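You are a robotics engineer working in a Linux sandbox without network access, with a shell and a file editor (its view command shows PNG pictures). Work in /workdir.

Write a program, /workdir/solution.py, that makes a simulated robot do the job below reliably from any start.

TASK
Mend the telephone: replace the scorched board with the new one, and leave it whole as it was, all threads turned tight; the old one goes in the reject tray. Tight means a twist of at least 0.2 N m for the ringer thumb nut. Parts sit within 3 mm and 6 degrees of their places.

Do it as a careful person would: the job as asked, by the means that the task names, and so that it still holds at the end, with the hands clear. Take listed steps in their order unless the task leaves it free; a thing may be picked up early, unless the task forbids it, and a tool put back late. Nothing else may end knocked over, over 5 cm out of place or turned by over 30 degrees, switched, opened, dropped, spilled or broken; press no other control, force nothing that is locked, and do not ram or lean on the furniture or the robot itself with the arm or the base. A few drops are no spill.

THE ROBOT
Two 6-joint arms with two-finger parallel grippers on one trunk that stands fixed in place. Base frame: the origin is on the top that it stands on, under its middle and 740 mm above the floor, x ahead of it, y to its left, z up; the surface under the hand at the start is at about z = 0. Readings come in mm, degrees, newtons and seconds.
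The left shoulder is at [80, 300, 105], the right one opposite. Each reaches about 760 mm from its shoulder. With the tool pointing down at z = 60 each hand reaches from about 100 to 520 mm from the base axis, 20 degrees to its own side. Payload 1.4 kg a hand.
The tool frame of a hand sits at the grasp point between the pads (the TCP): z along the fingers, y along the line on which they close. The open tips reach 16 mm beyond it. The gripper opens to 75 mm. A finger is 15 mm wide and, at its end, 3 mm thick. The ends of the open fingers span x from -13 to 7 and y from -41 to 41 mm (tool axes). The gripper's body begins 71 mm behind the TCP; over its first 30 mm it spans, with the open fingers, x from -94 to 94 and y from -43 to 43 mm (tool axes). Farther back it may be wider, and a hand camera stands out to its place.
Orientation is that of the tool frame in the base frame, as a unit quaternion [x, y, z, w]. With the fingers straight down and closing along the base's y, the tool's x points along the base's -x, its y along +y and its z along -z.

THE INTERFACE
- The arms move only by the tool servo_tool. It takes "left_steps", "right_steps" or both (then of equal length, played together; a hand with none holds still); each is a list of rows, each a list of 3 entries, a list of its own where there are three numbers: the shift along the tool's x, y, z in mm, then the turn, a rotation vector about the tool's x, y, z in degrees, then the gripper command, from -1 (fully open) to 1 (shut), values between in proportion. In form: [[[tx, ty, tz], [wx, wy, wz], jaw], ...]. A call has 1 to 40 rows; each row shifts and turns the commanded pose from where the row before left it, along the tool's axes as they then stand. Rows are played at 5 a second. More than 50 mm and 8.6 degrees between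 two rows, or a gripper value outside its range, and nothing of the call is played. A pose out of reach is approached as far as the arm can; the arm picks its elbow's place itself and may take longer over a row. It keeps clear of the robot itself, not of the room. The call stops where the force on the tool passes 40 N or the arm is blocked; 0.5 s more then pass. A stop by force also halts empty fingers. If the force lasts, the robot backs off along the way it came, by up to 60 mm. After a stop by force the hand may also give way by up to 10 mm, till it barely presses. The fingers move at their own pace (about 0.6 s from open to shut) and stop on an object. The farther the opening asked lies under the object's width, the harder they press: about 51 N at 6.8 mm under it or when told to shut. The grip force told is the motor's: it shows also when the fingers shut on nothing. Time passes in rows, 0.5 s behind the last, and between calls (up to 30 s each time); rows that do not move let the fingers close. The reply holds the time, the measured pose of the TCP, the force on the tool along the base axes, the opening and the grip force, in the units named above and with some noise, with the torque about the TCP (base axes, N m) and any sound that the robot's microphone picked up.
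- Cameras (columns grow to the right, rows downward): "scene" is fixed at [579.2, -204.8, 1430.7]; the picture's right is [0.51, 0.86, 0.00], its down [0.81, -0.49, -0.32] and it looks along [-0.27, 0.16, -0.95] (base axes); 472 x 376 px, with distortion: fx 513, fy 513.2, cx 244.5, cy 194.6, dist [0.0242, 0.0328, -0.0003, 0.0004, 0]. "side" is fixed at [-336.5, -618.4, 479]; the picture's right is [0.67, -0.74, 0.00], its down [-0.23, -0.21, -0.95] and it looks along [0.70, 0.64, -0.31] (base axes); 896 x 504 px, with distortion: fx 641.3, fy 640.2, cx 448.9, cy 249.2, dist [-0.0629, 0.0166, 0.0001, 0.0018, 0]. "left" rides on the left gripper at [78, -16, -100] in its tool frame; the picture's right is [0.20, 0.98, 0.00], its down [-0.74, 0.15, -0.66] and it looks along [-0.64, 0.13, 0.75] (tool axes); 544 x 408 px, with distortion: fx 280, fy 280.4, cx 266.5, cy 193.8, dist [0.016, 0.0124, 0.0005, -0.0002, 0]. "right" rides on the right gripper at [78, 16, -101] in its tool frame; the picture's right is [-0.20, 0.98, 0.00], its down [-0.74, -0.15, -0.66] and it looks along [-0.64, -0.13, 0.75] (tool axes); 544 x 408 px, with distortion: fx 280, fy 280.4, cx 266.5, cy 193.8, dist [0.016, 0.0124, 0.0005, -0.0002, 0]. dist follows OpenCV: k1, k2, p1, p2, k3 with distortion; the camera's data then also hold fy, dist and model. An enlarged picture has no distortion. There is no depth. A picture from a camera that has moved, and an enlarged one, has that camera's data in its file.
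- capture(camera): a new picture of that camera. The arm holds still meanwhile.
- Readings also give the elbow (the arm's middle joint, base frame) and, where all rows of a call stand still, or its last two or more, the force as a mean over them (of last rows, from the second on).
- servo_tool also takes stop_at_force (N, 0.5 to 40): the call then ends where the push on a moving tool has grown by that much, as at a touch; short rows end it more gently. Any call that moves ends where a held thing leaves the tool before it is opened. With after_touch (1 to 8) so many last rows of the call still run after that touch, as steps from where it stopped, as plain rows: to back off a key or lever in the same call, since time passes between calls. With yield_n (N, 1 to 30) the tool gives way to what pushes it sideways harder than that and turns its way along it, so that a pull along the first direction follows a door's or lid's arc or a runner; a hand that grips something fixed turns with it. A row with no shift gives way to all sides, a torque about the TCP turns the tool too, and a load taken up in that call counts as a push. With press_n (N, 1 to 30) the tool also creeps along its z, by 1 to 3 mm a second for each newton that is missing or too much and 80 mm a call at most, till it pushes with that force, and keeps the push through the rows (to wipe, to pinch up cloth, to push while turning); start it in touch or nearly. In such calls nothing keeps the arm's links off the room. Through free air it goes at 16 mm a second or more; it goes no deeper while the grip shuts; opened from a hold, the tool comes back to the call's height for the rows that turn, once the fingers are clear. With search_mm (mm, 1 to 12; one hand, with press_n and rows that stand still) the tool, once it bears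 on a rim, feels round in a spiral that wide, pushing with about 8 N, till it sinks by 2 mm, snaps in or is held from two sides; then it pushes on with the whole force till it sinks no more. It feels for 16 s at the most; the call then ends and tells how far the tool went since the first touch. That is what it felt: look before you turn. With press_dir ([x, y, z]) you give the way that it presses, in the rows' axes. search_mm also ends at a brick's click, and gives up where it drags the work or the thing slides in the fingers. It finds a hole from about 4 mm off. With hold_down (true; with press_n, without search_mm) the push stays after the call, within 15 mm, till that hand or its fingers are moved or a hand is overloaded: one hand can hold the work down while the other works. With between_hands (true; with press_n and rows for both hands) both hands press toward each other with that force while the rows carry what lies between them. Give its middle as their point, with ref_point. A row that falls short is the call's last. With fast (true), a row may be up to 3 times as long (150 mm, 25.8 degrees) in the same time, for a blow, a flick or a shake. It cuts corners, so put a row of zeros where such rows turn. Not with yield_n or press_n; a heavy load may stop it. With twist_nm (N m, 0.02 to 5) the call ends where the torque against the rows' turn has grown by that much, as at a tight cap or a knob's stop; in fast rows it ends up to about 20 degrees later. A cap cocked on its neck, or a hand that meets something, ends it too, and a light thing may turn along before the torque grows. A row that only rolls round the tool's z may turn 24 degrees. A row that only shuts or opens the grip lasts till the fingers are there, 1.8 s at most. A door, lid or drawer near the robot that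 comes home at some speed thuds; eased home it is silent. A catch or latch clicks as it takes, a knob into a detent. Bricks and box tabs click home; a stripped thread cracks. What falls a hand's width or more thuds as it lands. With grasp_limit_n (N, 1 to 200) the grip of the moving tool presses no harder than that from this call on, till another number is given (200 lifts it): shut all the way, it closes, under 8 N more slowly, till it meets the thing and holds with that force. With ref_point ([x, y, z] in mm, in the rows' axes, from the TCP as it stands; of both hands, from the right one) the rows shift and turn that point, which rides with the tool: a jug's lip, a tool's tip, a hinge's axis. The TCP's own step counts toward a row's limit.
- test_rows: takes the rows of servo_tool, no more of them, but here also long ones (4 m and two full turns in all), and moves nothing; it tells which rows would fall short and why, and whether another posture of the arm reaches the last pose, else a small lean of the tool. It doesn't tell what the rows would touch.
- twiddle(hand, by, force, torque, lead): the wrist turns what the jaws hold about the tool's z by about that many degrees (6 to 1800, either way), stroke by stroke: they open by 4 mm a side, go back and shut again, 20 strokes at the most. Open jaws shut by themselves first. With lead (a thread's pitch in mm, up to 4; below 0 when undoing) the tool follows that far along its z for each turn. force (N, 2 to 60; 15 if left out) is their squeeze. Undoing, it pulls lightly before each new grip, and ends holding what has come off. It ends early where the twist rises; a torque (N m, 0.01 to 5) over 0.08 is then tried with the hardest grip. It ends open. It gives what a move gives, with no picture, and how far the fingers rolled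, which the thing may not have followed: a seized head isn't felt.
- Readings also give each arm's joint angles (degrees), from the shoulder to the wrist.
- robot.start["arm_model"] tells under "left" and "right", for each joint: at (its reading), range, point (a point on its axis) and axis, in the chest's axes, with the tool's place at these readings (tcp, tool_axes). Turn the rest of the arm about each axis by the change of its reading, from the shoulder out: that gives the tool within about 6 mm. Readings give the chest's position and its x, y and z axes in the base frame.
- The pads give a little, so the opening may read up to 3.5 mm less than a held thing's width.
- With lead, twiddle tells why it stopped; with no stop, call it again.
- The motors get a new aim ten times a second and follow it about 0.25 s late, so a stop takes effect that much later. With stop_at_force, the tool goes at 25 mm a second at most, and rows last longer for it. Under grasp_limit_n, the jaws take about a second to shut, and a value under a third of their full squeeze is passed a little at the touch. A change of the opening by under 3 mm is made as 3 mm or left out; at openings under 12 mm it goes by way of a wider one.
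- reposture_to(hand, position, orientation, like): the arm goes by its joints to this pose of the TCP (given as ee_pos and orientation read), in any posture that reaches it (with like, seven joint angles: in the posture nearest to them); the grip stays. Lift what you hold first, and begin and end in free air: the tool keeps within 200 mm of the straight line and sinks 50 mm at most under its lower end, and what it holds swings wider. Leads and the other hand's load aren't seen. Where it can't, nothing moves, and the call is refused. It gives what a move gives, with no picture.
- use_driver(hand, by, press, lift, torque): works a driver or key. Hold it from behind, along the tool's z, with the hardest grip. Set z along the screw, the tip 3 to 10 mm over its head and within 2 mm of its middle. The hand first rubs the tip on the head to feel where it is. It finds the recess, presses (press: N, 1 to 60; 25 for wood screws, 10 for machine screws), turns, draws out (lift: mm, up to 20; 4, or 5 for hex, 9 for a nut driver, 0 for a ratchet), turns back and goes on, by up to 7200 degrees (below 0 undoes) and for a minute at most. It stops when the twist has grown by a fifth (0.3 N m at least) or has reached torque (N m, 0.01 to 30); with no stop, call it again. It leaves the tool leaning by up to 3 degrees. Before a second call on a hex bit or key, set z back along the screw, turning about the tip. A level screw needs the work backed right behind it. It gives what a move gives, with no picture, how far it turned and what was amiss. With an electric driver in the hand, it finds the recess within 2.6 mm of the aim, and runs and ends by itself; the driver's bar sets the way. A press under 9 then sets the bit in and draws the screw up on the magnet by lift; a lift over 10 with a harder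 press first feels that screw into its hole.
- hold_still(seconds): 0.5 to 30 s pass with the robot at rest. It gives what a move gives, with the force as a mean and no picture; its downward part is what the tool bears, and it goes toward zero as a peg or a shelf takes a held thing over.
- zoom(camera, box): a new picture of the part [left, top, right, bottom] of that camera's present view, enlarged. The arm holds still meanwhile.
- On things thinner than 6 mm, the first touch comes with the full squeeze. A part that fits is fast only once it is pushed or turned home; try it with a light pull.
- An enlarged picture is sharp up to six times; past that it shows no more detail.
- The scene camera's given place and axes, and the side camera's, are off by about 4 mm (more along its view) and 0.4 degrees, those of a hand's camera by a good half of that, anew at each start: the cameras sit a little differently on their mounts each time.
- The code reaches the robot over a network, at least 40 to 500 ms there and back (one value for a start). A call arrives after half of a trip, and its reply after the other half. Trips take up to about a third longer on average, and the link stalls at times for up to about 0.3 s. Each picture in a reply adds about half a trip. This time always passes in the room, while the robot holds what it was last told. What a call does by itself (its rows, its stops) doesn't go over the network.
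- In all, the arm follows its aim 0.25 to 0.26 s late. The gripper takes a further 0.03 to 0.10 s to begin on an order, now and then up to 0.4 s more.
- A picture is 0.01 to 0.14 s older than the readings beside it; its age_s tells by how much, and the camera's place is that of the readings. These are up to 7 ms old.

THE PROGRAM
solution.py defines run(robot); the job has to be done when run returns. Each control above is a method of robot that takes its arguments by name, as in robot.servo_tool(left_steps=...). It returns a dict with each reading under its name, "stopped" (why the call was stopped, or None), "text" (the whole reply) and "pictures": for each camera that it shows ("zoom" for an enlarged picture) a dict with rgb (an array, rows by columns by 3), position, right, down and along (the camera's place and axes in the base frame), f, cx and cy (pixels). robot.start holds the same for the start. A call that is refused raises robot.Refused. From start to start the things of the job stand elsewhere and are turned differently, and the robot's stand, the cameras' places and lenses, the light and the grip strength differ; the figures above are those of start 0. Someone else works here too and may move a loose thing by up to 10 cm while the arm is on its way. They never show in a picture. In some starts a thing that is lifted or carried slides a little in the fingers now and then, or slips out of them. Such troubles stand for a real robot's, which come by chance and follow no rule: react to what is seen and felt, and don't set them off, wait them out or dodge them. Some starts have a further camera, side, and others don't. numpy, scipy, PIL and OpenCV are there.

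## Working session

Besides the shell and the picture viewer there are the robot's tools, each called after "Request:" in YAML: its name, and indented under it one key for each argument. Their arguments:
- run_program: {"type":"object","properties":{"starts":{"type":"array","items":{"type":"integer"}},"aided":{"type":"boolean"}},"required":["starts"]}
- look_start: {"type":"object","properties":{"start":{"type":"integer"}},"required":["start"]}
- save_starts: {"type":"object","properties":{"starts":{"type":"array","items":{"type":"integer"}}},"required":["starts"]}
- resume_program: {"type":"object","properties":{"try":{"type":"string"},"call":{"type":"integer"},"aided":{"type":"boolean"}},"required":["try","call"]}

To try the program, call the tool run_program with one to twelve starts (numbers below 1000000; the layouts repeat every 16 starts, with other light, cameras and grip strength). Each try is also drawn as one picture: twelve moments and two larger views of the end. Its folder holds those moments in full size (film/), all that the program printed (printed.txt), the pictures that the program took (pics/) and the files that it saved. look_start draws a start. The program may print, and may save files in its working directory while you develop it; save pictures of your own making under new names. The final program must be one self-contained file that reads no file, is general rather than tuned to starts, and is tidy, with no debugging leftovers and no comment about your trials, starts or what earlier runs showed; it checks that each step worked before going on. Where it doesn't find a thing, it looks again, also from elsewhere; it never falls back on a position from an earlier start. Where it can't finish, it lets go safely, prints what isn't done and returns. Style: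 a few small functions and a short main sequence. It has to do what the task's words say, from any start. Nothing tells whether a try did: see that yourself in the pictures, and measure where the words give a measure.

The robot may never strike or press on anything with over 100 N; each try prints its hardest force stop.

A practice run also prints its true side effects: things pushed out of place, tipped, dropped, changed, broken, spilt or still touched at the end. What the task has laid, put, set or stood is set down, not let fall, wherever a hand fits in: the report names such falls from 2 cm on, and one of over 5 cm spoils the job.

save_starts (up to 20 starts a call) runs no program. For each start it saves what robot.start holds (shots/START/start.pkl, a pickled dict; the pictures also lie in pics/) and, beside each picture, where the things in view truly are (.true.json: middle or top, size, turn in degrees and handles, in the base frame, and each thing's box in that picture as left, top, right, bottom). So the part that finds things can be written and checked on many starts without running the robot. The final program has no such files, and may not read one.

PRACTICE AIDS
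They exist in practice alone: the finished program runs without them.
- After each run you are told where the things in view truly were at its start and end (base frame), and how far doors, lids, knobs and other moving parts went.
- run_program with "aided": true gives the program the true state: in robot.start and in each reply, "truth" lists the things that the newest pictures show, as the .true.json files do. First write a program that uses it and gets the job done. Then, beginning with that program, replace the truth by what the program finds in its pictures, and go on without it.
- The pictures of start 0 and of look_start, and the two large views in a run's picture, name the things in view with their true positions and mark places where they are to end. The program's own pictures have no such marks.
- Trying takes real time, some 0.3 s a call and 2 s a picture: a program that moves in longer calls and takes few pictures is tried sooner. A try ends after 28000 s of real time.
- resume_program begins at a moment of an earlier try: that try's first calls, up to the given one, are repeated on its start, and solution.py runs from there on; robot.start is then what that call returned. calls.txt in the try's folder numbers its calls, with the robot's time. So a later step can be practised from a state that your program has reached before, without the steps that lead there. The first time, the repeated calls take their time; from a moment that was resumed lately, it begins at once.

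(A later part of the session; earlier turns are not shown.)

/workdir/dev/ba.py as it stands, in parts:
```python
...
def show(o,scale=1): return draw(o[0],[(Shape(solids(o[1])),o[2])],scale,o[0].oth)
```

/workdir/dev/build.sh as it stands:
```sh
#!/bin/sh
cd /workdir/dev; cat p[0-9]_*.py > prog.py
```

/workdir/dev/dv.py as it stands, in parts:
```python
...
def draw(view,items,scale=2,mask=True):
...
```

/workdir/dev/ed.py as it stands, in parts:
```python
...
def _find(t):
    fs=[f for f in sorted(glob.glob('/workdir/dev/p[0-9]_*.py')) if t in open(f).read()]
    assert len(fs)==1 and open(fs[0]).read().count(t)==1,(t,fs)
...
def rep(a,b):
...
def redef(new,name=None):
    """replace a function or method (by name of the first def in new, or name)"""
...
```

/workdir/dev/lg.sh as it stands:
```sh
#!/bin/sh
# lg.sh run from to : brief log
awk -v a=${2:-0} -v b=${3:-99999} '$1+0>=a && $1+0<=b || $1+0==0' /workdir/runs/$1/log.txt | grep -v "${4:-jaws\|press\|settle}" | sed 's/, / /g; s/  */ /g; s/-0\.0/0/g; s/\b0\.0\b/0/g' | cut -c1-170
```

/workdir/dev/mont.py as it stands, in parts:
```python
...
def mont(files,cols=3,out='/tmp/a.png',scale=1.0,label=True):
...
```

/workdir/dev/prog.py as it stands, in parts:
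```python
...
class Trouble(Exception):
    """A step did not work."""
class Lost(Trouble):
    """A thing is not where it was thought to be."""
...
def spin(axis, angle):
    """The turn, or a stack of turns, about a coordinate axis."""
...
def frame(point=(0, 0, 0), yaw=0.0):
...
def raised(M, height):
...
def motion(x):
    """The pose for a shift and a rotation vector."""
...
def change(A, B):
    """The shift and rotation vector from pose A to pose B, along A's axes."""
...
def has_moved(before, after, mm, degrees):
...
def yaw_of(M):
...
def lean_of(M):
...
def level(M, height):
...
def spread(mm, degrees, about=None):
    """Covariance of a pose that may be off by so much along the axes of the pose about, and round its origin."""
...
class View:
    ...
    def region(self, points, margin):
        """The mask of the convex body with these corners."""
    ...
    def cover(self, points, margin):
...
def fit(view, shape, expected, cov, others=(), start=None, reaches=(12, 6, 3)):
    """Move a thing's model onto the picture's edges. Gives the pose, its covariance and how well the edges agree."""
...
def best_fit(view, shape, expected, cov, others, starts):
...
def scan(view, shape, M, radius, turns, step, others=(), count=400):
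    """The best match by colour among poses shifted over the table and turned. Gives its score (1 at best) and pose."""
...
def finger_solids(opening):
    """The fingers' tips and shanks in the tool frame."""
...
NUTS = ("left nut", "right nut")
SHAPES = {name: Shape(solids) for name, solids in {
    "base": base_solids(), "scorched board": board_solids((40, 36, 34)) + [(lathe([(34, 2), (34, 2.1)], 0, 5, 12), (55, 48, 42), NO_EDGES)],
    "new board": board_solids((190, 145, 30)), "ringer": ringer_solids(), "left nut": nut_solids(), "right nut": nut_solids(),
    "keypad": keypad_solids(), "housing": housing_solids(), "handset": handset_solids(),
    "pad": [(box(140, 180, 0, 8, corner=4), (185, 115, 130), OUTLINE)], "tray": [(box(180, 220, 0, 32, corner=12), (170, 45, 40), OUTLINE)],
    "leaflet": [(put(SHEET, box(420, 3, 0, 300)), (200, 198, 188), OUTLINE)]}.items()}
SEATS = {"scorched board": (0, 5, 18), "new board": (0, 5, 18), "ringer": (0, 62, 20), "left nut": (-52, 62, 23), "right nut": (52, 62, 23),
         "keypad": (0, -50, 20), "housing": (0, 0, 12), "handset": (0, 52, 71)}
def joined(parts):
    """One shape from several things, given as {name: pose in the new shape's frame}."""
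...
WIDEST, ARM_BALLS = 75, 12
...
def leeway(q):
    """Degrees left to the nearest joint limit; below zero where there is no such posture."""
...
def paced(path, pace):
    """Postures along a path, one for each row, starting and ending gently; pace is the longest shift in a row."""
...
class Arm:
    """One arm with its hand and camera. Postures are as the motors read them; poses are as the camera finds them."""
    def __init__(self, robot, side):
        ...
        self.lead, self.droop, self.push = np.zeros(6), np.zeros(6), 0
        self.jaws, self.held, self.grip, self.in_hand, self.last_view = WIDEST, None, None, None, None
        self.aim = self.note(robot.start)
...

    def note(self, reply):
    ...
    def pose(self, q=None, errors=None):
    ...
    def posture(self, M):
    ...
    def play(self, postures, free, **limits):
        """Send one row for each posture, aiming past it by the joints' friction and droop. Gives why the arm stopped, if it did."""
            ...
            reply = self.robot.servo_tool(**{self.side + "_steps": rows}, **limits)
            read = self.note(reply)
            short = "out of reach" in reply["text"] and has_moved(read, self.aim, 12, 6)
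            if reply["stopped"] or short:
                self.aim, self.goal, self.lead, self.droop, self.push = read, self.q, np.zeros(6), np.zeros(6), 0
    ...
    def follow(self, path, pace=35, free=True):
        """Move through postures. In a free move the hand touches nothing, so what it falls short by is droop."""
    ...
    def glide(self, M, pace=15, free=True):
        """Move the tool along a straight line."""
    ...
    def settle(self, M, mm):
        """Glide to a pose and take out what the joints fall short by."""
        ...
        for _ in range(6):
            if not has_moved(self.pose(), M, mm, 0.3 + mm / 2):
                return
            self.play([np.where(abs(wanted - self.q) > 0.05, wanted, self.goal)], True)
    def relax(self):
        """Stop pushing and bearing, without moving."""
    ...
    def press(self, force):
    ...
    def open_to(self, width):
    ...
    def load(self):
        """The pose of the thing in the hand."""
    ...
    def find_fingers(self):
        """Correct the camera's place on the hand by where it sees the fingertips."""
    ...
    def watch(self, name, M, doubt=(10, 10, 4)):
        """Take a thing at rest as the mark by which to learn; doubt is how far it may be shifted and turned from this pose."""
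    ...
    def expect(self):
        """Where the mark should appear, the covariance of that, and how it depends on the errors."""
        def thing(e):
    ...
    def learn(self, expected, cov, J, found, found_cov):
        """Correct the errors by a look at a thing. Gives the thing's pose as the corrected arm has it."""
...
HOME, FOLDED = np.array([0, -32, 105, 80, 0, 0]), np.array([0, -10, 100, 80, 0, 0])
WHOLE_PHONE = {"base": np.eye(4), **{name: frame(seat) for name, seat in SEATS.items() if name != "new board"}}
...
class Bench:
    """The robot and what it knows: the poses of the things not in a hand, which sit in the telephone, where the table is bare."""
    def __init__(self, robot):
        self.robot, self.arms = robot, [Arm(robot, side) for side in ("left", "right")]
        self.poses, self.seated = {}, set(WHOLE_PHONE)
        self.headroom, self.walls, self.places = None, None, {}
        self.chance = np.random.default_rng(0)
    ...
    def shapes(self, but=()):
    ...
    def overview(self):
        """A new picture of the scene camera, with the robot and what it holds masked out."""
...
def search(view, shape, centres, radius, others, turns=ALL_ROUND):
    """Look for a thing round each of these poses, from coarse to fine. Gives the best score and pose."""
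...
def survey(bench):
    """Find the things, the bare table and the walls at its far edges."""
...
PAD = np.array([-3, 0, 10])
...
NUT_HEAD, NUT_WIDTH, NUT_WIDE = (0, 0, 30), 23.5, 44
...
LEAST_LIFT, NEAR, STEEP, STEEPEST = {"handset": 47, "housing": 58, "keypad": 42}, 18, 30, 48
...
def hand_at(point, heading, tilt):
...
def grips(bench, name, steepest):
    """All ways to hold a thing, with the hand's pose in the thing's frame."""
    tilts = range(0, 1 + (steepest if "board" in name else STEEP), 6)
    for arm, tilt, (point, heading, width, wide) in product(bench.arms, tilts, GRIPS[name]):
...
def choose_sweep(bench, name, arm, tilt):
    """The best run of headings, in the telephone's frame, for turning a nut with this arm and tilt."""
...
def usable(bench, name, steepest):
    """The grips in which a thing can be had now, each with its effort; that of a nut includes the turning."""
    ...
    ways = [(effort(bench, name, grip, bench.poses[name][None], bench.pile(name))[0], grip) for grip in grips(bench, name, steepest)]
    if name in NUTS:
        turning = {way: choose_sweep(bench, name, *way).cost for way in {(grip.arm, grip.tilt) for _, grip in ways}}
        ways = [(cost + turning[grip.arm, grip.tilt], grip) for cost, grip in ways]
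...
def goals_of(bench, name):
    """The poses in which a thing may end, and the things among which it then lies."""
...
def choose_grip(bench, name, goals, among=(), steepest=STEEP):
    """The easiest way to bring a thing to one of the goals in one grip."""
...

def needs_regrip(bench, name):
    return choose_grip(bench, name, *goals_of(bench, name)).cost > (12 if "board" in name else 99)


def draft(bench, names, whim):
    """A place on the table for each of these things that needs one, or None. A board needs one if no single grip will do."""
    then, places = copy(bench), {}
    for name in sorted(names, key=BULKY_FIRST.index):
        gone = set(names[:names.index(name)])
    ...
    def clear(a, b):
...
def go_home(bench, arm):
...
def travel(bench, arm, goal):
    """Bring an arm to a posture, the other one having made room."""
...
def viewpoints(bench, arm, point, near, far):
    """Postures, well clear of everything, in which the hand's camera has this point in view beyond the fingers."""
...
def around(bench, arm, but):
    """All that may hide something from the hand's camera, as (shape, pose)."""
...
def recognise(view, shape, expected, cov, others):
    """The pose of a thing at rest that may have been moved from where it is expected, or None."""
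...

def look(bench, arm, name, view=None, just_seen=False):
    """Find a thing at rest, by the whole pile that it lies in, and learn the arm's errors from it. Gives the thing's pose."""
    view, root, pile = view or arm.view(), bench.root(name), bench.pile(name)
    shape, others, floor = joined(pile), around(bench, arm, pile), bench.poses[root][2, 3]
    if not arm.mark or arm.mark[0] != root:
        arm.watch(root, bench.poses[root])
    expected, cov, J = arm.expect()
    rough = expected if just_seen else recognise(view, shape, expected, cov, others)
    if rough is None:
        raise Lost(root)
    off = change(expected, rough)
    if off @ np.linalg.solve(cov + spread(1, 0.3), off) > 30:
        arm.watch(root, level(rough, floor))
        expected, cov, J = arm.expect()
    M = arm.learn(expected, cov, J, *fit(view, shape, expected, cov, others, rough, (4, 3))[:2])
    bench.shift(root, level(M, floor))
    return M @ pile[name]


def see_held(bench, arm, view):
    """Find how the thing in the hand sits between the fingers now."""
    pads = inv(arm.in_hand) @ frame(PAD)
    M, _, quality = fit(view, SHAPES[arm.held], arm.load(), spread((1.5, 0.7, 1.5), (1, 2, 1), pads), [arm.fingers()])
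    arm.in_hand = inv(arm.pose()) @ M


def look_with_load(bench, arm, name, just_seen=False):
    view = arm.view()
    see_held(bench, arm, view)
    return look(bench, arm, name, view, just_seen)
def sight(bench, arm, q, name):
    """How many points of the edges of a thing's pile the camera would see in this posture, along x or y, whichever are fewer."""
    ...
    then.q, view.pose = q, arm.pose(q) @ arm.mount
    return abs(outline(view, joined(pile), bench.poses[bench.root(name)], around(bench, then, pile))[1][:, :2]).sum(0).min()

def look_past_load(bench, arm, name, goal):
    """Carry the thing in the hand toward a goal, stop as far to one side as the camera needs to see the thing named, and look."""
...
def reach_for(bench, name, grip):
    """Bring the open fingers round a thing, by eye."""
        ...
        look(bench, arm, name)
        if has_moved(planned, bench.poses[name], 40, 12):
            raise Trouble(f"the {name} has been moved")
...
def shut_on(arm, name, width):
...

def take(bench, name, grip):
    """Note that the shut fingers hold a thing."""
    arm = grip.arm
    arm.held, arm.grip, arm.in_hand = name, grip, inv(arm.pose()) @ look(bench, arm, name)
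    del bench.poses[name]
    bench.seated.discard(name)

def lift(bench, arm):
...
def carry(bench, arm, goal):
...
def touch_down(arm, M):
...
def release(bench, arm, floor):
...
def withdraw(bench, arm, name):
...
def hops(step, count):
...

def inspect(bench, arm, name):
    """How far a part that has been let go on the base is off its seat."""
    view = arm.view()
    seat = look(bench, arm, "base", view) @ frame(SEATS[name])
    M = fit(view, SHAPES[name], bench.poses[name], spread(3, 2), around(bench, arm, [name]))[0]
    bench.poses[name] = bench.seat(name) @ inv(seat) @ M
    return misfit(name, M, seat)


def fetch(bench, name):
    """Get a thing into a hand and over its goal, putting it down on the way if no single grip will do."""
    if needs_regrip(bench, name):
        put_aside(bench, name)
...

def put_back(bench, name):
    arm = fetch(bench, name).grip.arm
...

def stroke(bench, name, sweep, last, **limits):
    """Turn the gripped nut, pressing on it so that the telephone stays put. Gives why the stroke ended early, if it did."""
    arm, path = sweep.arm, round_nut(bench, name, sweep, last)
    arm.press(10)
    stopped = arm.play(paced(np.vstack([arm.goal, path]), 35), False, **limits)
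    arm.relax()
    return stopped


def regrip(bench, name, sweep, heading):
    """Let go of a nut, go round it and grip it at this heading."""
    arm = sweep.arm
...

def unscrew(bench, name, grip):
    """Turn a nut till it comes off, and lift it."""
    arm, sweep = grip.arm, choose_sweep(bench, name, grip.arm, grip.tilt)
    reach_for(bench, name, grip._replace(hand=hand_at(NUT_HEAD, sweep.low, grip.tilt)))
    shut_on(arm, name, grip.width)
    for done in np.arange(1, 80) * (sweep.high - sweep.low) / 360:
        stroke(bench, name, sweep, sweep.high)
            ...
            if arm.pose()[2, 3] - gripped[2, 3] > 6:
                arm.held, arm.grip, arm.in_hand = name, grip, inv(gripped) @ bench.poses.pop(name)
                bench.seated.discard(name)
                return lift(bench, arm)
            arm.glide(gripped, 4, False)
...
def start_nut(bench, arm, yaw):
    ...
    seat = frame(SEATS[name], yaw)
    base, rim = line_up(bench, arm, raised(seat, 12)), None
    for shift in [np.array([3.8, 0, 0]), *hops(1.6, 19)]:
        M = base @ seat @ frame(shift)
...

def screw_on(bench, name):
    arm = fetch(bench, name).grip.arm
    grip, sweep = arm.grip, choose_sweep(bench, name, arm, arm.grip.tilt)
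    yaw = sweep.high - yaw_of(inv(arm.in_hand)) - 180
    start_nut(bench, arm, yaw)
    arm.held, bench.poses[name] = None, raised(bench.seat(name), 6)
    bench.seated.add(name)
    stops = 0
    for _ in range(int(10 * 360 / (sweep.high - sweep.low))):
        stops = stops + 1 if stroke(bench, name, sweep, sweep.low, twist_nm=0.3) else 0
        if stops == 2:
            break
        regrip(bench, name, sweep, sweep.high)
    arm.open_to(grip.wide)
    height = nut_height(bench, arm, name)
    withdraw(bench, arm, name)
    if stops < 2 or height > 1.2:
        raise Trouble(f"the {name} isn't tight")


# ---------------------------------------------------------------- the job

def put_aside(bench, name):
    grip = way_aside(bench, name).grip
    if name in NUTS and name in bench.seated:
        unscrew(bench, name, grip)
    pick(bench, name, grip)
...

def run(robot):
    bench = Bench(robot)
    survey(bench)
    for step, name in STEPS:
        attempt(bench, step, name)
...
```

```bash
cd /workdir/dev
cat > /tmp/e.py <<'E'
import sys; sys.path.insert(0,'/workdir/dev')
from ed import *
# footing
redef('''
    def footing(self, name):
        """The level frame on the table under the pile that a thing lies in."""
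        return level(self.poses[self.root(name)], 0)

    def pile(self, name):
        """The things that lie in one pile with this one, as poses on its footing."""
        return {n: inv(self.footing(name)) @ M for n, M in self.poses.items() if self.root(n) == self.root(name)}
''','.pile')
redef('''
    def shift(self, name, footing):
        self.poses.update({n: footing @ offset for n, offset in self.pile(name).items()})
''')
redef('''
def is_at(M, wanted, mm):
    """Whether a pose is within so much of the wanted one over the table, with more play in height."""
    return norm((M - wanted)[:3, 3] * (1, 1, 0.4)) < mm and not has_moved(M, wanted, np.inf, 0.4 + mm / 2)


def put(M, points):
    return np.asarray(points, float) @ np.swapaxes(M[..., :3, :3], -1, -2) + (M[..., None, :3, 3] if np.ndim(points) > 1 else M[..., :3, 3])
''','put')
rep("            if not has_moved(self.pose(), M, mm, 0.3 + mm / 2):\n","            if is_at(self.pose(), M, mm):\n")
rep("self.held, self.grip, self.in_hand, self.last_view = WIDEST, None, None, None, None","self.held, self.grip, self.in_hand = WIDEST, None, None, None\n        self.last_view, self.likeness, self.heard = None, 0, \"\"")
rep("            read = self.note(reply)\n","            read = self.note(reply)\n            self.heard += reply[\"text\"].partition(\"heard:\")[2]\n")
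rep("        self.poses, self.seated = {}, set(WHOLE_PHONE)\n","        self.poses, self.seated, self.strays = {}, set(WHOLE_PHONE), set()\n")
redef('''
def look(bench, arm, name, view=None, just_seen=False):
    """Find a thing at rest, by the whole pile that it lies in, and learn the arm's errors from it. Gives the thing's pose."""
    view, root, pile = view or arm.view(), bench.root(name), bench.pile(name)
    shape, others = joined(pile), around(bench, arm, pile)
    if not arm.mark or arm.mark[0] != root:
        arm.watch(root, bench.footing(name))
    expected, cov, J = arm.expect()
    rough = expected if just_seen else recognise(view, shape, expected, cov, others)
    if rough is None:
        raise Lost(root)
    off = change(expected, rough)
    if off @ np.linalg.solve(cov + spread(1, 0.3), off) > 30:
        if root == "new board" and arm.trained and has_moved(expected, rough, 25, 15):
            raise Lost(root)
        arm.watch(root, level(rough, 0))
        expected, cov, J = arm.expect()
    M = arm.learn(expected, cov, J, *fit(view, shape, expected, cov, others, rough, (4, 3))[:2])
    bench.shift(name, level(M, 0))
    return M @ pile[name]
''')
redef('''
def see_held(bench, arm, view):
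    """Find how the thing in the hand sits between the fingers now, searching more widely if it has slid."""
    shape, M, pads, fingers = SHAPES[arm.held], arm.load(), inv(arm.in_hand) @ frame(PAD), [arm.fingers()]
    match = fit(view, shape, M, spread((1.5, 0.7, 1.5), (1, 2, 1), pads), fingers)
    if match[2] < 0.8 * arm.likeness or has_moved(M, match[0], 3, 3):
        slides = [M @ pads @ motion((x, 0, z, 0, turn, 0)) @ inv(pads) for x, z, turn in product((-8, -4, 0, 4, 8), (-4, 0, 4, 8), range(-18, 19, 6))]
        match = best_fit(view, shape, M, spread((6, 0.7, 6), (1.5, 10, 1.5), pads), fingers, [match[0], *slides])
    arm.in_hand, arm.likeness = inv(arm.pose()) @ match[0], match[2]
''')
rep("joined(pile), bench.poses[bench.root(name)], around(bench, then, pile)","joined(pile), bench.footing(name), around(bench, then, pile)")
redef('''
def look_round(bench, arm, point, count, near=200, far=330):
    """Take the hand to several places, each unlike the others, from which its camera sees this point; pause at each."""
    postures, been = viewpoints(bench, arm, point, near, far), []
    for _ in range(min(count, len(postures))):
        novelty = np.min([norm(postures - q, axis=1) for q in been], axis=0, initial=80) if been else 0
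        travel(bench, arm, postures[(novelty - norm(postures - arm.q, axis=1) / 10).argmax()])
        been.append(arm.q)
        yield arm.view()


def train(bench, arm, name):
    """Before an arm's first use, learn its errors by looking at one thing from several sides."""
    if not arm.trained:
        arm.find_fingers()
        arm.watch(name, bench.footing(name), (3, 3, 1.2))
        for view in look_round(bench, arm, put(bench.poses[name], (0, 0, 20)), 3):
            look(bench, arm, name, view)
        arm.trained = True


def check_way_round(bench, arm, name):
    """A board looks much the same from afar when turned end for end; tell which it is by the last picture."""
    M, others = bench.poses[name], around(bench, arm, [name])
    as_thought, turned = (best_fit(arm.last_view, SHAPES[name], N, spread(2, 1), others, [N])[2] for N in (M, M @ spin(2, 180)))
    if turned > as_thought:
        bench.poses[name], arm.mark = M @ spin(2, 180), None
        raise Trouble(f"the {name} lies the other way round")


def lying(name):
    """The ways in which a thing may lie after a fall."""
    ways = [np.eye(4)] + [spin(1, 102)] * (name in NUTS)
    return [raised(M, -put(M, SHAPES[name].points)[:, 2].min()) for M in ways]


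def identify(view, pile, near, radius, others):
    """Search a close picture for a pile that may lie anyhow. Gives how sure the match is, and the pile's pose."""
    shape, matches = joined(pile), []
    for height in (0, 20, 45, 70) if "base" not in pile else (0,):
        colour, start = search(view, shape, [raised(near, height)], radius, [])
        cov = spread((10, 10, 12), (10, 10, 8)) if "base" not in pile else spread((10, 10, 1), (0.3, 0.3, 8))
        M = fit(view, shape, start, cov, others, reaches=(16, 12, 8, 5, 3))[0]
        M, _, edges = best_fit(view, shape, M, cov, others, M @ frame(hops(4, 7)))
        matches.append((edges * min(scan(view, shape, M, 0, [0], 2, others)[0], 0.6), M))
    return max(matches, key=lambda match: match[0])


def find_again(bench, name):
    """Search for a thing that has been moved or has fallen: from above for where to look, and there with the hands' cameras."""
    last, pile = bench.footing(name), bench.pile(name)
    piles = [pile] if name == "base" else [{name: M} for M in lying(name)]
    for radius in (130, 300, 700):
        for arm in bench.arms:
            go_home(bench, arm)
        above = bench.overview()
        for shape, M in bench.shapes((*pile, "tray", "pad")):
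            above.cover(put(M, shape.points), 0)
        guess = max((search(above, joined(way), [last], radius, []) for way in piles), key=lambda match: match[0])[1]
        for near in (guess, last):
            arm = min(bench.arms, key=lambda arm: norm((arm.foot - near)[:2, 3]) + 200 * (not arm.trained) + 400 * bool(arm.held))
            for view in look_round(bench, arm, put(near, (0, 0, 20)), 2, 220, 380):
                view.clear &= 1 - np.max([view.region(put(arm.pose(), corners), 0) for corners, _, _ in finger_solids(arm.opening)], axis=0)
                sure, M, way = max(((*identify(view, way, near, 110, around(bench, arm, pile)), way) for way in piles), key=lambda match: match[0])
                if sure > 0.17:
                    floor = min((0, 4, 8), key=lambda z: abs(z - M[2, 3]))
                    M = level(M, floor * (name != "base")) if lean_of(M) < 4 and abs(M[2, 3] - floor) < 4 else M
                    bench.poses.update({n: M @ offset for n, offset in way.items()})
                    return bench.strays.discard(name)
    raise Trouble(f"the {name} can't be found")
''','train')
rep('''        if has_moved(planned, bench.poses[name], 40, 12):''','''        if name == "new board":
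            check_way_round(bench, arm, name)
        if has_moved(planned, bench.poses[name], 40, 12):''')
rep('''    arm.held, arm.grip, arm.in_hand = name, grip, inv(arm.pose()) @ look(bench, arm, name)
    del bench.poses[name]
    bench.seated.discard(name)''','''    arm.held, arm.grip, arm.in_hand, arm.likeness = name, grip, inv(arm.pose()) @ M, 0
    del bench.poses[name]
    bench.seated.discard(name)''')
rep('''def take(bench, name, grip):
    """Note that the shut fingers hold a thing."""''','''def take(bench, name, grip, M):
    """Note that the shut fingers hold a thing, which is at this pose."""''')
rep("        take(bench, name, grip)\n","        take(bench, name, grip, look(bench, grip.arm, name))\n")
rep('''                arm.held, arm.grip, arm.in_hand = name, grip, inv(gripped) @ bench.poses.pop(name)
                bench.seated.discard(name)
''','''                take(bench, name, grip, arm.pose() @ inv(gripped) @ bench.poses[name])
''')
redef('''
def approach(bench, arm, offset):
    """Bring the part in the hand near this pose in the base's frame."""
    look_past_load(bench, arm, "base", bench.seat(arm.held) @ spin(2, yaw_of(offset)))
    carry(bench, arm, bench.seat(arm.held) @ spin(2, yaw_of(offset)))
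    arm.glide(bench.poses["base"] @ raised(offset, 2) @ inv(arm.in_hand), 10)


def line_up(bench, arm, offset):
    """Bring the part in the hand from near by to this pose in the base's frame, by eye. Gives the base's pose."""
    for _ in range(4):
        base = look_with_load(bench, arm, "base", just_seen=True)
        if is_at(arm.load(), base @ offset, 0.9):
            break
        arm.settle(base @ offset @ inv(arm.in_hand), 0.6)
    return base
''','line_up')
redef('''
def lower_onto_base(bench, arm, aim):
    """Lower the part in the hand onto its seat, a little to one side after another if it stays up."""
    name = arm.held
    for shift in hops(2.2, 7):
        offset = frame(aim + shift)
        approach(bench, arm, raised(offset, NEAR))
        base = line_up(bench, arm, raised(offset, NEAR))
        above = touch_down(arm, base @ offset)
        see_held(bench, arm, arm.view())
        if misfit(name, arm.load(), base @ frame(SEATS[name]))[2] < (6 if name in ("housing", "handset") else 4):
            return above
        arm.mark = None
        lift(bench, arm)
    raise Trouble(f"the {name} doesn't go onto its seat")
''')
redef('''
def inspect(bench, arm, name):
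    """How far a part that has been let go on the base is off its seat; the handset is looked at from where both its ends show."""
    postures = viewpoints(bench, arm, put(bench.poses[name], (0, 0, 20)), 200, 300)[:60] if name == "handset" else []
    if len(postures):
        travel(bench, arm, max(postures, key=lambda q: sight(bench, arm, q, name)))
    view = arm.view()
    seat, M = look(bench, arm, "base", view) @ frame(SEATS[name]), bench.poses[name]
    M = best_fit(view, SHAPES[name], M, spread((4, 4, 1.5), (1, 1, 3)), around(bench, arm, [name]), M @ frame(hops(3, 7)))[0]
    bench.poses[name] = bench.seat(name) @ inv(seat) @ M
    return misfit(name, M, seat)
''')
redef('''
def snap_home(arm):
    """Press the housing in the hand down till it is heard to snap."""
    for force in (8, 14, 20, 26, 32):
        if "snap" not in arm.heard:
            arm.press(force)
    arm.press(arm.push + 3)
    arm.press(arm.push / 2)
    if "snap" not in arm.heard:
        raise Trouble("the housing doesn't snap home")


def put_back(bench, name):
    """Seat a part. Nothing but the eye guides the handset, so the aim for it is corrected by where it comes to lie."""
    aim = np.array(SEATS[name], float)
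    for _ in range(4):
        arm = fetch(bench, name).grip.arm
        arm.heard = ""
        above = lower_onto_base(bench, arm, aim)
        if name == "housing":
            snap_home(arm)
        if name == "handset":
            line_up(bench, arm, raised(frame(aim), above + 1.5))
        release(bench, arm, SEATS[name][2])
        withdraw(bench, arm, name)
        sideways, turn, up = inspect(bench, arm, name)
        if sideways < (1.8 if name == "handset" else 3) and turn < 3.5 and up < 3:
            bench.poses[name] = level(bench.poses[name], SEATS[name][2])
            return bench.seated.add(name)
        if name == "handset" and sideways < 8:
            aim[:2] -= 0.6 * change(bench.seat(name), bench.poses[name])[:2]
    raise Trouble(f"the {name} is off its seat")
''','put_back')
rep('''    base, rim = line_up(bench, arm, raised(seat, 12)), None
''','''    approach(bench, arm, raised(seat, 14))
    base, rim = line_up(bench, arm, raised(seat, 12)), None
''')
redef('''
def stroke(bench, name, sweep, last, **limits):
    """Turn the gripped nut, pressing on it so that the telephone stays put. Gives how far it went if the twist stopped it, else None."""
    arm, path, before = sweep.arm, round_nut(bench, name, sweep, last), sweep.arm.pose()
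    arm.press(10)
    stopped = arm.play(paced(np.vstack([arm.goal, path]), 35), False, **limits)
    arm.relax()
    if stopped and "torque" not in stopped:
        raise Trouble(f"the turning of the {name} was stopped: {stopped}")
    return norm(change(before, arm.pose())[3:]) if stopped else None
''')
redef('''
def screw_on(bench, name):
    """Start a nut on its stud, or take hold of it if it is there, and turn it till a new grip moves it no farther."""
    if name in bench.seated:
        grip = min(usable(bench, name, STEEP), key=lambda way: way[0])[1]
        arm, sweep = grip.arm, choose_sweep(bench, name, grip.arm, grip.tilt)
        take_hold(bench, name, grip, sweep.high)
    else:
        grip = fetch(bench, name).grip
        arm, sweep = grip.arm, choose_sweep(bench, name, grip.arm, grip.tilt)
        start_nut(bench, arm, sweep.high - yaw_of(inv(arm.in_hand)) - 180)
        arm.held, bench.poses[name] = None, raised(bench.seat(name), 6)
        bench.seated.add(name)
    stopped_before = False
    for _ in range(int(10 * 360 / (sweep.high - sweep.low))):
        went = stroke(bench, name, sweep, sweep.low, twist_nm=0.3)
        if stopped_before and went is not None and went < 30:
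            arm.open_to(grip.wide)
            if nut_height(bench, arm, name) > 1.5:
                break
            bench.poses[name] = bench.seat(name)
            return withdraw(bench, arm, name)
        stopped_before = went is not None
        regrip(bench, name, sweep, sweep.high)
    raise Trouble(f"the {name} doesn't go tight on its seat")
''')
rep('''    reach_for(bench, name, grip._replace(hand=hand_at(NUT_HEAD, sweep.low, grip.tilt)))
    shut_on(arm, name, grip.width)
''','''    take_hold(bench, name, grip, sweep.low)
''')
rep('''def unscrew(bench''','''def take_hold(bench, name, grip, heading):
    reach_for(bench, name, grip._replace(hand=hand_at(NUT_HEAD, heading, grip.tilt)))
    shut_on(grip.arm, name, grip.width)


def unscrew(bench''')
rep('''    tilts = range(0, 1 + (steepest if "board" in name else STEEP), 6)''','''    fallen = name in bench.poses and lean_of(bench.poses[name]) > 30
    tilts = range(0, 1 + (steepest if "board" in name or fallen else STEEP), 6)''')
redef('''
def needs_regrip(bench, name):
    """Whether a thing has to be put down on the way to its goal; a nut can be started only from a true grip."""
    holder = bench.holder(name)
    if name in NUTS and holder:
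        return holder.grip.tilt > STEEP or has_moved(inv(holder.in_hand), holder.grip.hand, 4.5, 6)
    return choose_grip(bench, name, *goals_of(bench, name)).cost > (12 if "board" in name else 99)
''')
rep('''    if name in NUTS:
        turning''','''    if name in NUTS and lean_of(bench.poses[name]) < 30:
        turning''')
redef('''
def back_off(bench, arm):
    """Stop pushing, let go of anything but a load, and rise clear."""
    arm.relax()
    if arm.held and arm.opening < arm.grip.width - 8:
        bench.poses[arm.held] = level(arm.load(), 0)
        bench.strays.add(arm.held)
        arm.held = None
    if not arm.held and arm.jaws == 0:
        arm.open_to(min(arm.opening + 14, WIDEST))
    rising = arm.posture(raised(arm.pose(), np.arange(10, min(200 - arm.pose()[2, 3], 65), 10)))
    arm.mark, rising = None, rising[np.cumprod(leeway(rising) > 1) > 0]
    if len(rising):
        arm.follow(rising, 10)


def attempt(bench, step, name):
    """Do a step; after trouble get clear, find what has gone astray, and do it again."""
    for tries in range(6):
        try:
            for arm in bench.arms if tries else ():
                back_off(bench, arm)
            for stray in sorted(bench.strays):
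                find_again(bench, stray)
            return step(bench, name)
        except (Trouble, bench.robot.Refused) as trouble:
            bench.strays |= {trouble.name} if isinstance(trouble, Lost) else set()
            print(f"{name}: {trouble}")
    raise Trouble(f"gave up on the {name}")


def leave(bench):
    """Stand whatever is still in a hand on the table, and take the hands away."""
    for arm in bench.arms:
        try:
            if arm.held:
                attempt(bench, put_aside, arm.held)
            back_off(bench, arm)
            go_home(bench, arm)
        except (Trouble, bench.robot.Refused) as trouble:
            print(f"the {arm.side} hand isn't clear: {trouble}")


def run(robot):
    bench, left_to_do = Bench(robot), list(STEPS)
    try:
        survey(bench)
        for step, name in STEPS:
            attempt(bench, step, name)
            left_to_do.pop(0)
    except (Trouble, robot.Refused) as trouble:
        print(f"{trouble}; not done:", ", ".join(f"{step.__name__.replace('_', ' ')} ({name})" for step, name in left_to_do))
    if bench.headroom is not None:
        leave(bench)
''','attempt')
s=open('/workdir/dev/p6_skills.py').read(); k=s.rindex('\n\n\ndef run(robot):'); open('/workdir/dev/p6_skills.py','w').write(s[:k]+'\n')
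E
python3 /tmp/e.py; sh build.sh; tail -30 prog.py; cat ts.py
```

```text
            return step(bench, name)
        except (Trouble, bench.robot.Refused) as trouble:
            bench.strays |= {trouble.name} if isinstance(trouble, Lost) else set()
            print(f"{name}: {trouble}")
    raise Trouble(f"gave up on the {name}")


def leave(bench):
    """Stand whatever is still in a hand on the table, and take the hands away."""
    for arm in bench.arms:
        try:
            if arm.held:
                attempt(bench, put_aside, arm.held)
            back_off(bench, arm)
            go_home(bench, arm)
        except (Trouble, bench.robot.Refused) as trouble:
            print(f"the {arm.side} hand isn't clear: {trouble}")


def run(robot):
    bench, left_to_do = Bench(robot), list(STEPS)
    try:
        survey(bench)
        for step, name in STEPS:
            attempt(bench, step, name)
            left_to_do.pop(0)
    except (Trouble, robot.Refused) as trouble:
        print(f"{trouble}; not done:", ", ".join(f"{step.__name__.replace('_', ' ')} ({name})" for step, name in left_to_do))
    if bench.headroom is not None:
        leave(bench)
import sys; sys.path.insert(0,'/workdir/dev')
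from dv import *
class Fake:
    def __init__(s,i): s.start,s.T=start(i); s.d=pickle.load(open(glob.glob(f'/workdir/runs/01[78]_start{i}/survey.pkl')[0],'rb')); s.k=-1
    def capture(s,camera): s.k+=1; return {'pictures':{'scene':s.d['scene'][s.k][0]}}
def bench_of(i):
    r=Fake(i); b=Bench(r)
    for a in b.arms:
        def follow(path,*x,a=a,**k): a.q=a.goal=np.array(path[-1],float)
        a.follow=follow
    keep=prog.map_bench
    def mb(bench,view,reach): b.view=view; keep(bench,view,reach)
    prog.map_bench=mb; survey(b); prog.map_bench=keep
    for a in b.arms: del a.follow
    return b,r.T
if __name__=='__main__':
  ims=[];maps=[]
  for i in range(16):
    t=time.time(); b,T=bench_of(i)
    print('\n',i,round(time.time()-t,1),*[(n,change(T[n],b.poses[n])[[0,1,5]].round().tolist()) for n in ('base','new board','tray','leaflet') if n in T],b.walls,T['tray'][:2,3]+(385,870))
    ims.append(draw(b.view,b.shapes(),1)); maps.append((b.table[::-1,::-1,None]*np.array([255,255,255])).astype(np.uint8).repeat(2,0).repeat(2,1))
    b.robot=None
    for a in b.arms: a.robot=None
    pickle.dump((b,T),open(f'/workdir/dev/bench{i}.pkl','wb'))
  mont(ims,4); mont(maps,4,out='/tmp/b.png')
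```

```bash
cd /workdir/dev; cat > t23.py <<'E'
from dv import *
from ts import Fake
def follow(a,path,*x,**k): a.q=a.goal=np.array(path[-1],float)
prog.Arm.follow=follow; s0=prog.search; f0=prog.fit; ims=[]
for i in range(16):
    r=Fake(i); b=Bench(r); prog.HOME=FOLDED; r.d['scene']=[r.d['scene'][k] for k in (0,2,1)]; sc=[]; V=[]
    def srch(view,*a): x=s0(view,*a); sc.append(x[0]); return x
    def fit_(view,*a,**k): x=f0(view,*a,**k); sc.append(x[2]); V.append(view); return x
    prog.search,prog.fit=srch,fit_; survey(b); T=r.T
    print(i,np.round(sc,2),*[(n[:4],change(T[n],b.poses[n])[[0,1,5]].round().astype(int).tolist()) for n in ('base','new board','leaflet') if n in T],'leaf',T['leaflet'][:2,3] if 'leaflet' in T else None,b.walls)
    if i in (4,5,7,15): ims.append(draw(V[0],b.shapes(),1.6,False))
mont(ims,2)
E
python3 t23.py
```

```text
0 [0.82 0.64 0.79 0.5  0.61 0.85 0.32 0.62 0.48] ('base', [12, 2, 0]) ('new ', [14, 1, 0]) ('leaf', [8, 11, 0]) leaf [576. 180.] [730. 610.]
1 [0.82 0.58 0.78 0.58 0.66 0.83 0.45 0.63 0.47] ('base', [6, 5, -1]) ('new ', [1, 11, -1]) ('leaf', [3, 18, 0]) leaf [ 520. -111.] [680. 420.]
2 [0.83 0.65 0.76 0.4  0.49 0.72 0.4  0.51 0.36] ('base', [2, 9, -1]) ('new ', [-3, 1, 0]) ('leaf', [3, 14, -1]) leaf [614. 170.] [740. 620.]
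3 [0.82 0.63 0.77 0.5  0.6  0.75 0.46 0.65 0.4 ] ('base', [0, 12, 0]) ('new ', [-10, 11, 0]) ('leaf', [-8, 21, 0]) leaf [556. -81.] [750. 430.]
4 [0.82 0.7  0.76 0.56 0.67 0.79 0.49 0.6  0.42] ('base', [-2, 6, -1]) ('new ', [-6, 2, 0]) ('leaf', [-845, 6, 2]) leaf [ 629. -540.] [730. 930.]
5 [0.87 0.68 0.77 0.54 0.57 0.82 0.41 0.49 0.2 ] ('base', [3, 9, 0]) ('new ', [-6, 14, 0]) ('leaf', [-1081, -127, -29]) leaf [ 629. -340.] [ 740. 1140.]
6 [0.8  0.58 0.76 0.55 0.64 0.8  0.4  0.64 0.49] ('base', [3, 1, 0]) ('new ', [1, 5, 0]) ('leaf', [4, 13, 0]) leaf [618. -45.] [730. 420.]
7 [0.84 0.65 0.66 0.35 0.44 0.74 0.37 0.7  0.18] ('base', [1, 4, 0]) ('new ', [4, 2, -1]) ('leaf', [-163, 7, -45]) leaf [414. 505.] [ 630. 1020.]
8 [0.83 0.46 0.77 0.51 0.61 0.83 0.37 0.69 0.36] ('base', [-2, 3, 0]) ('new ', [-1, 3, -1]) ('leaf', [-1, 6, 1]) leaf [571. 194.] [670. 670.]
9 [0.81 0.61 0.72 0.53 0.66 0.81 0.36 0.66 0.3 ] ('base', [-2, -14, 0]) ('new ', [1, -8, 0]) ('leaf', [3, 3, 1]) leaf [590.   4.] [720. 520.]
10 [0.81 0.53 0.8  0.54 0.65 0.83 0.42 0.69 0.46] ('base', [-7, -1, 0]) ('new ', [-7, -3, 0]) ('leaf', [-7, 8, 0]) leaf [583. -16.] [720. 430.]
11 [0.83 0.42 0.8  0.51 0.61 0.84 0.43 0.76 0.46] ('base', [4, 1, 0]) ('new ', [7, 2, 0]) ('leaf', [5, 2, 0]) leaf [592. 164.] [720. 610.]
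12 [0.83 0.63 0.78 0.48 0.61 0.74 0.32 0.66 0.41] ('base', [2, 8, -1]) ('new ', [-1, 2, -1]) ('leaf', [-2, 8, 1]) leaf [582.  33.] [730. 420.]
13 [0.82 0.4  0.8  0.52 0.63 0.86 0.43 0.76 0.44] ('base', [-3, 3, 0]) ('new ', [0, 4, 0]) ('leaf', [-1, 5, -1]) leaf [ 623. -125.] [730. 420.]
14 [0.85 0.79 0.82 0.52 0.65 0.75 0.36 0.68 0.65] ('base', [-2, 12, 1]) ('new ', [5, 11, 0]) ('leaf', [3, 15, 0]) leaf [576.  -8.] [690. 460.]
15 [0.85 0.51 0.75 0.4  0.56 0.77 0.33 0.59 0.11] ('base', [-4, 12, 1]) ('new ', [0, 4, 2]) ('leaf', [44, 20, -13]) leaf [554. 292.] [720. 720.]
```

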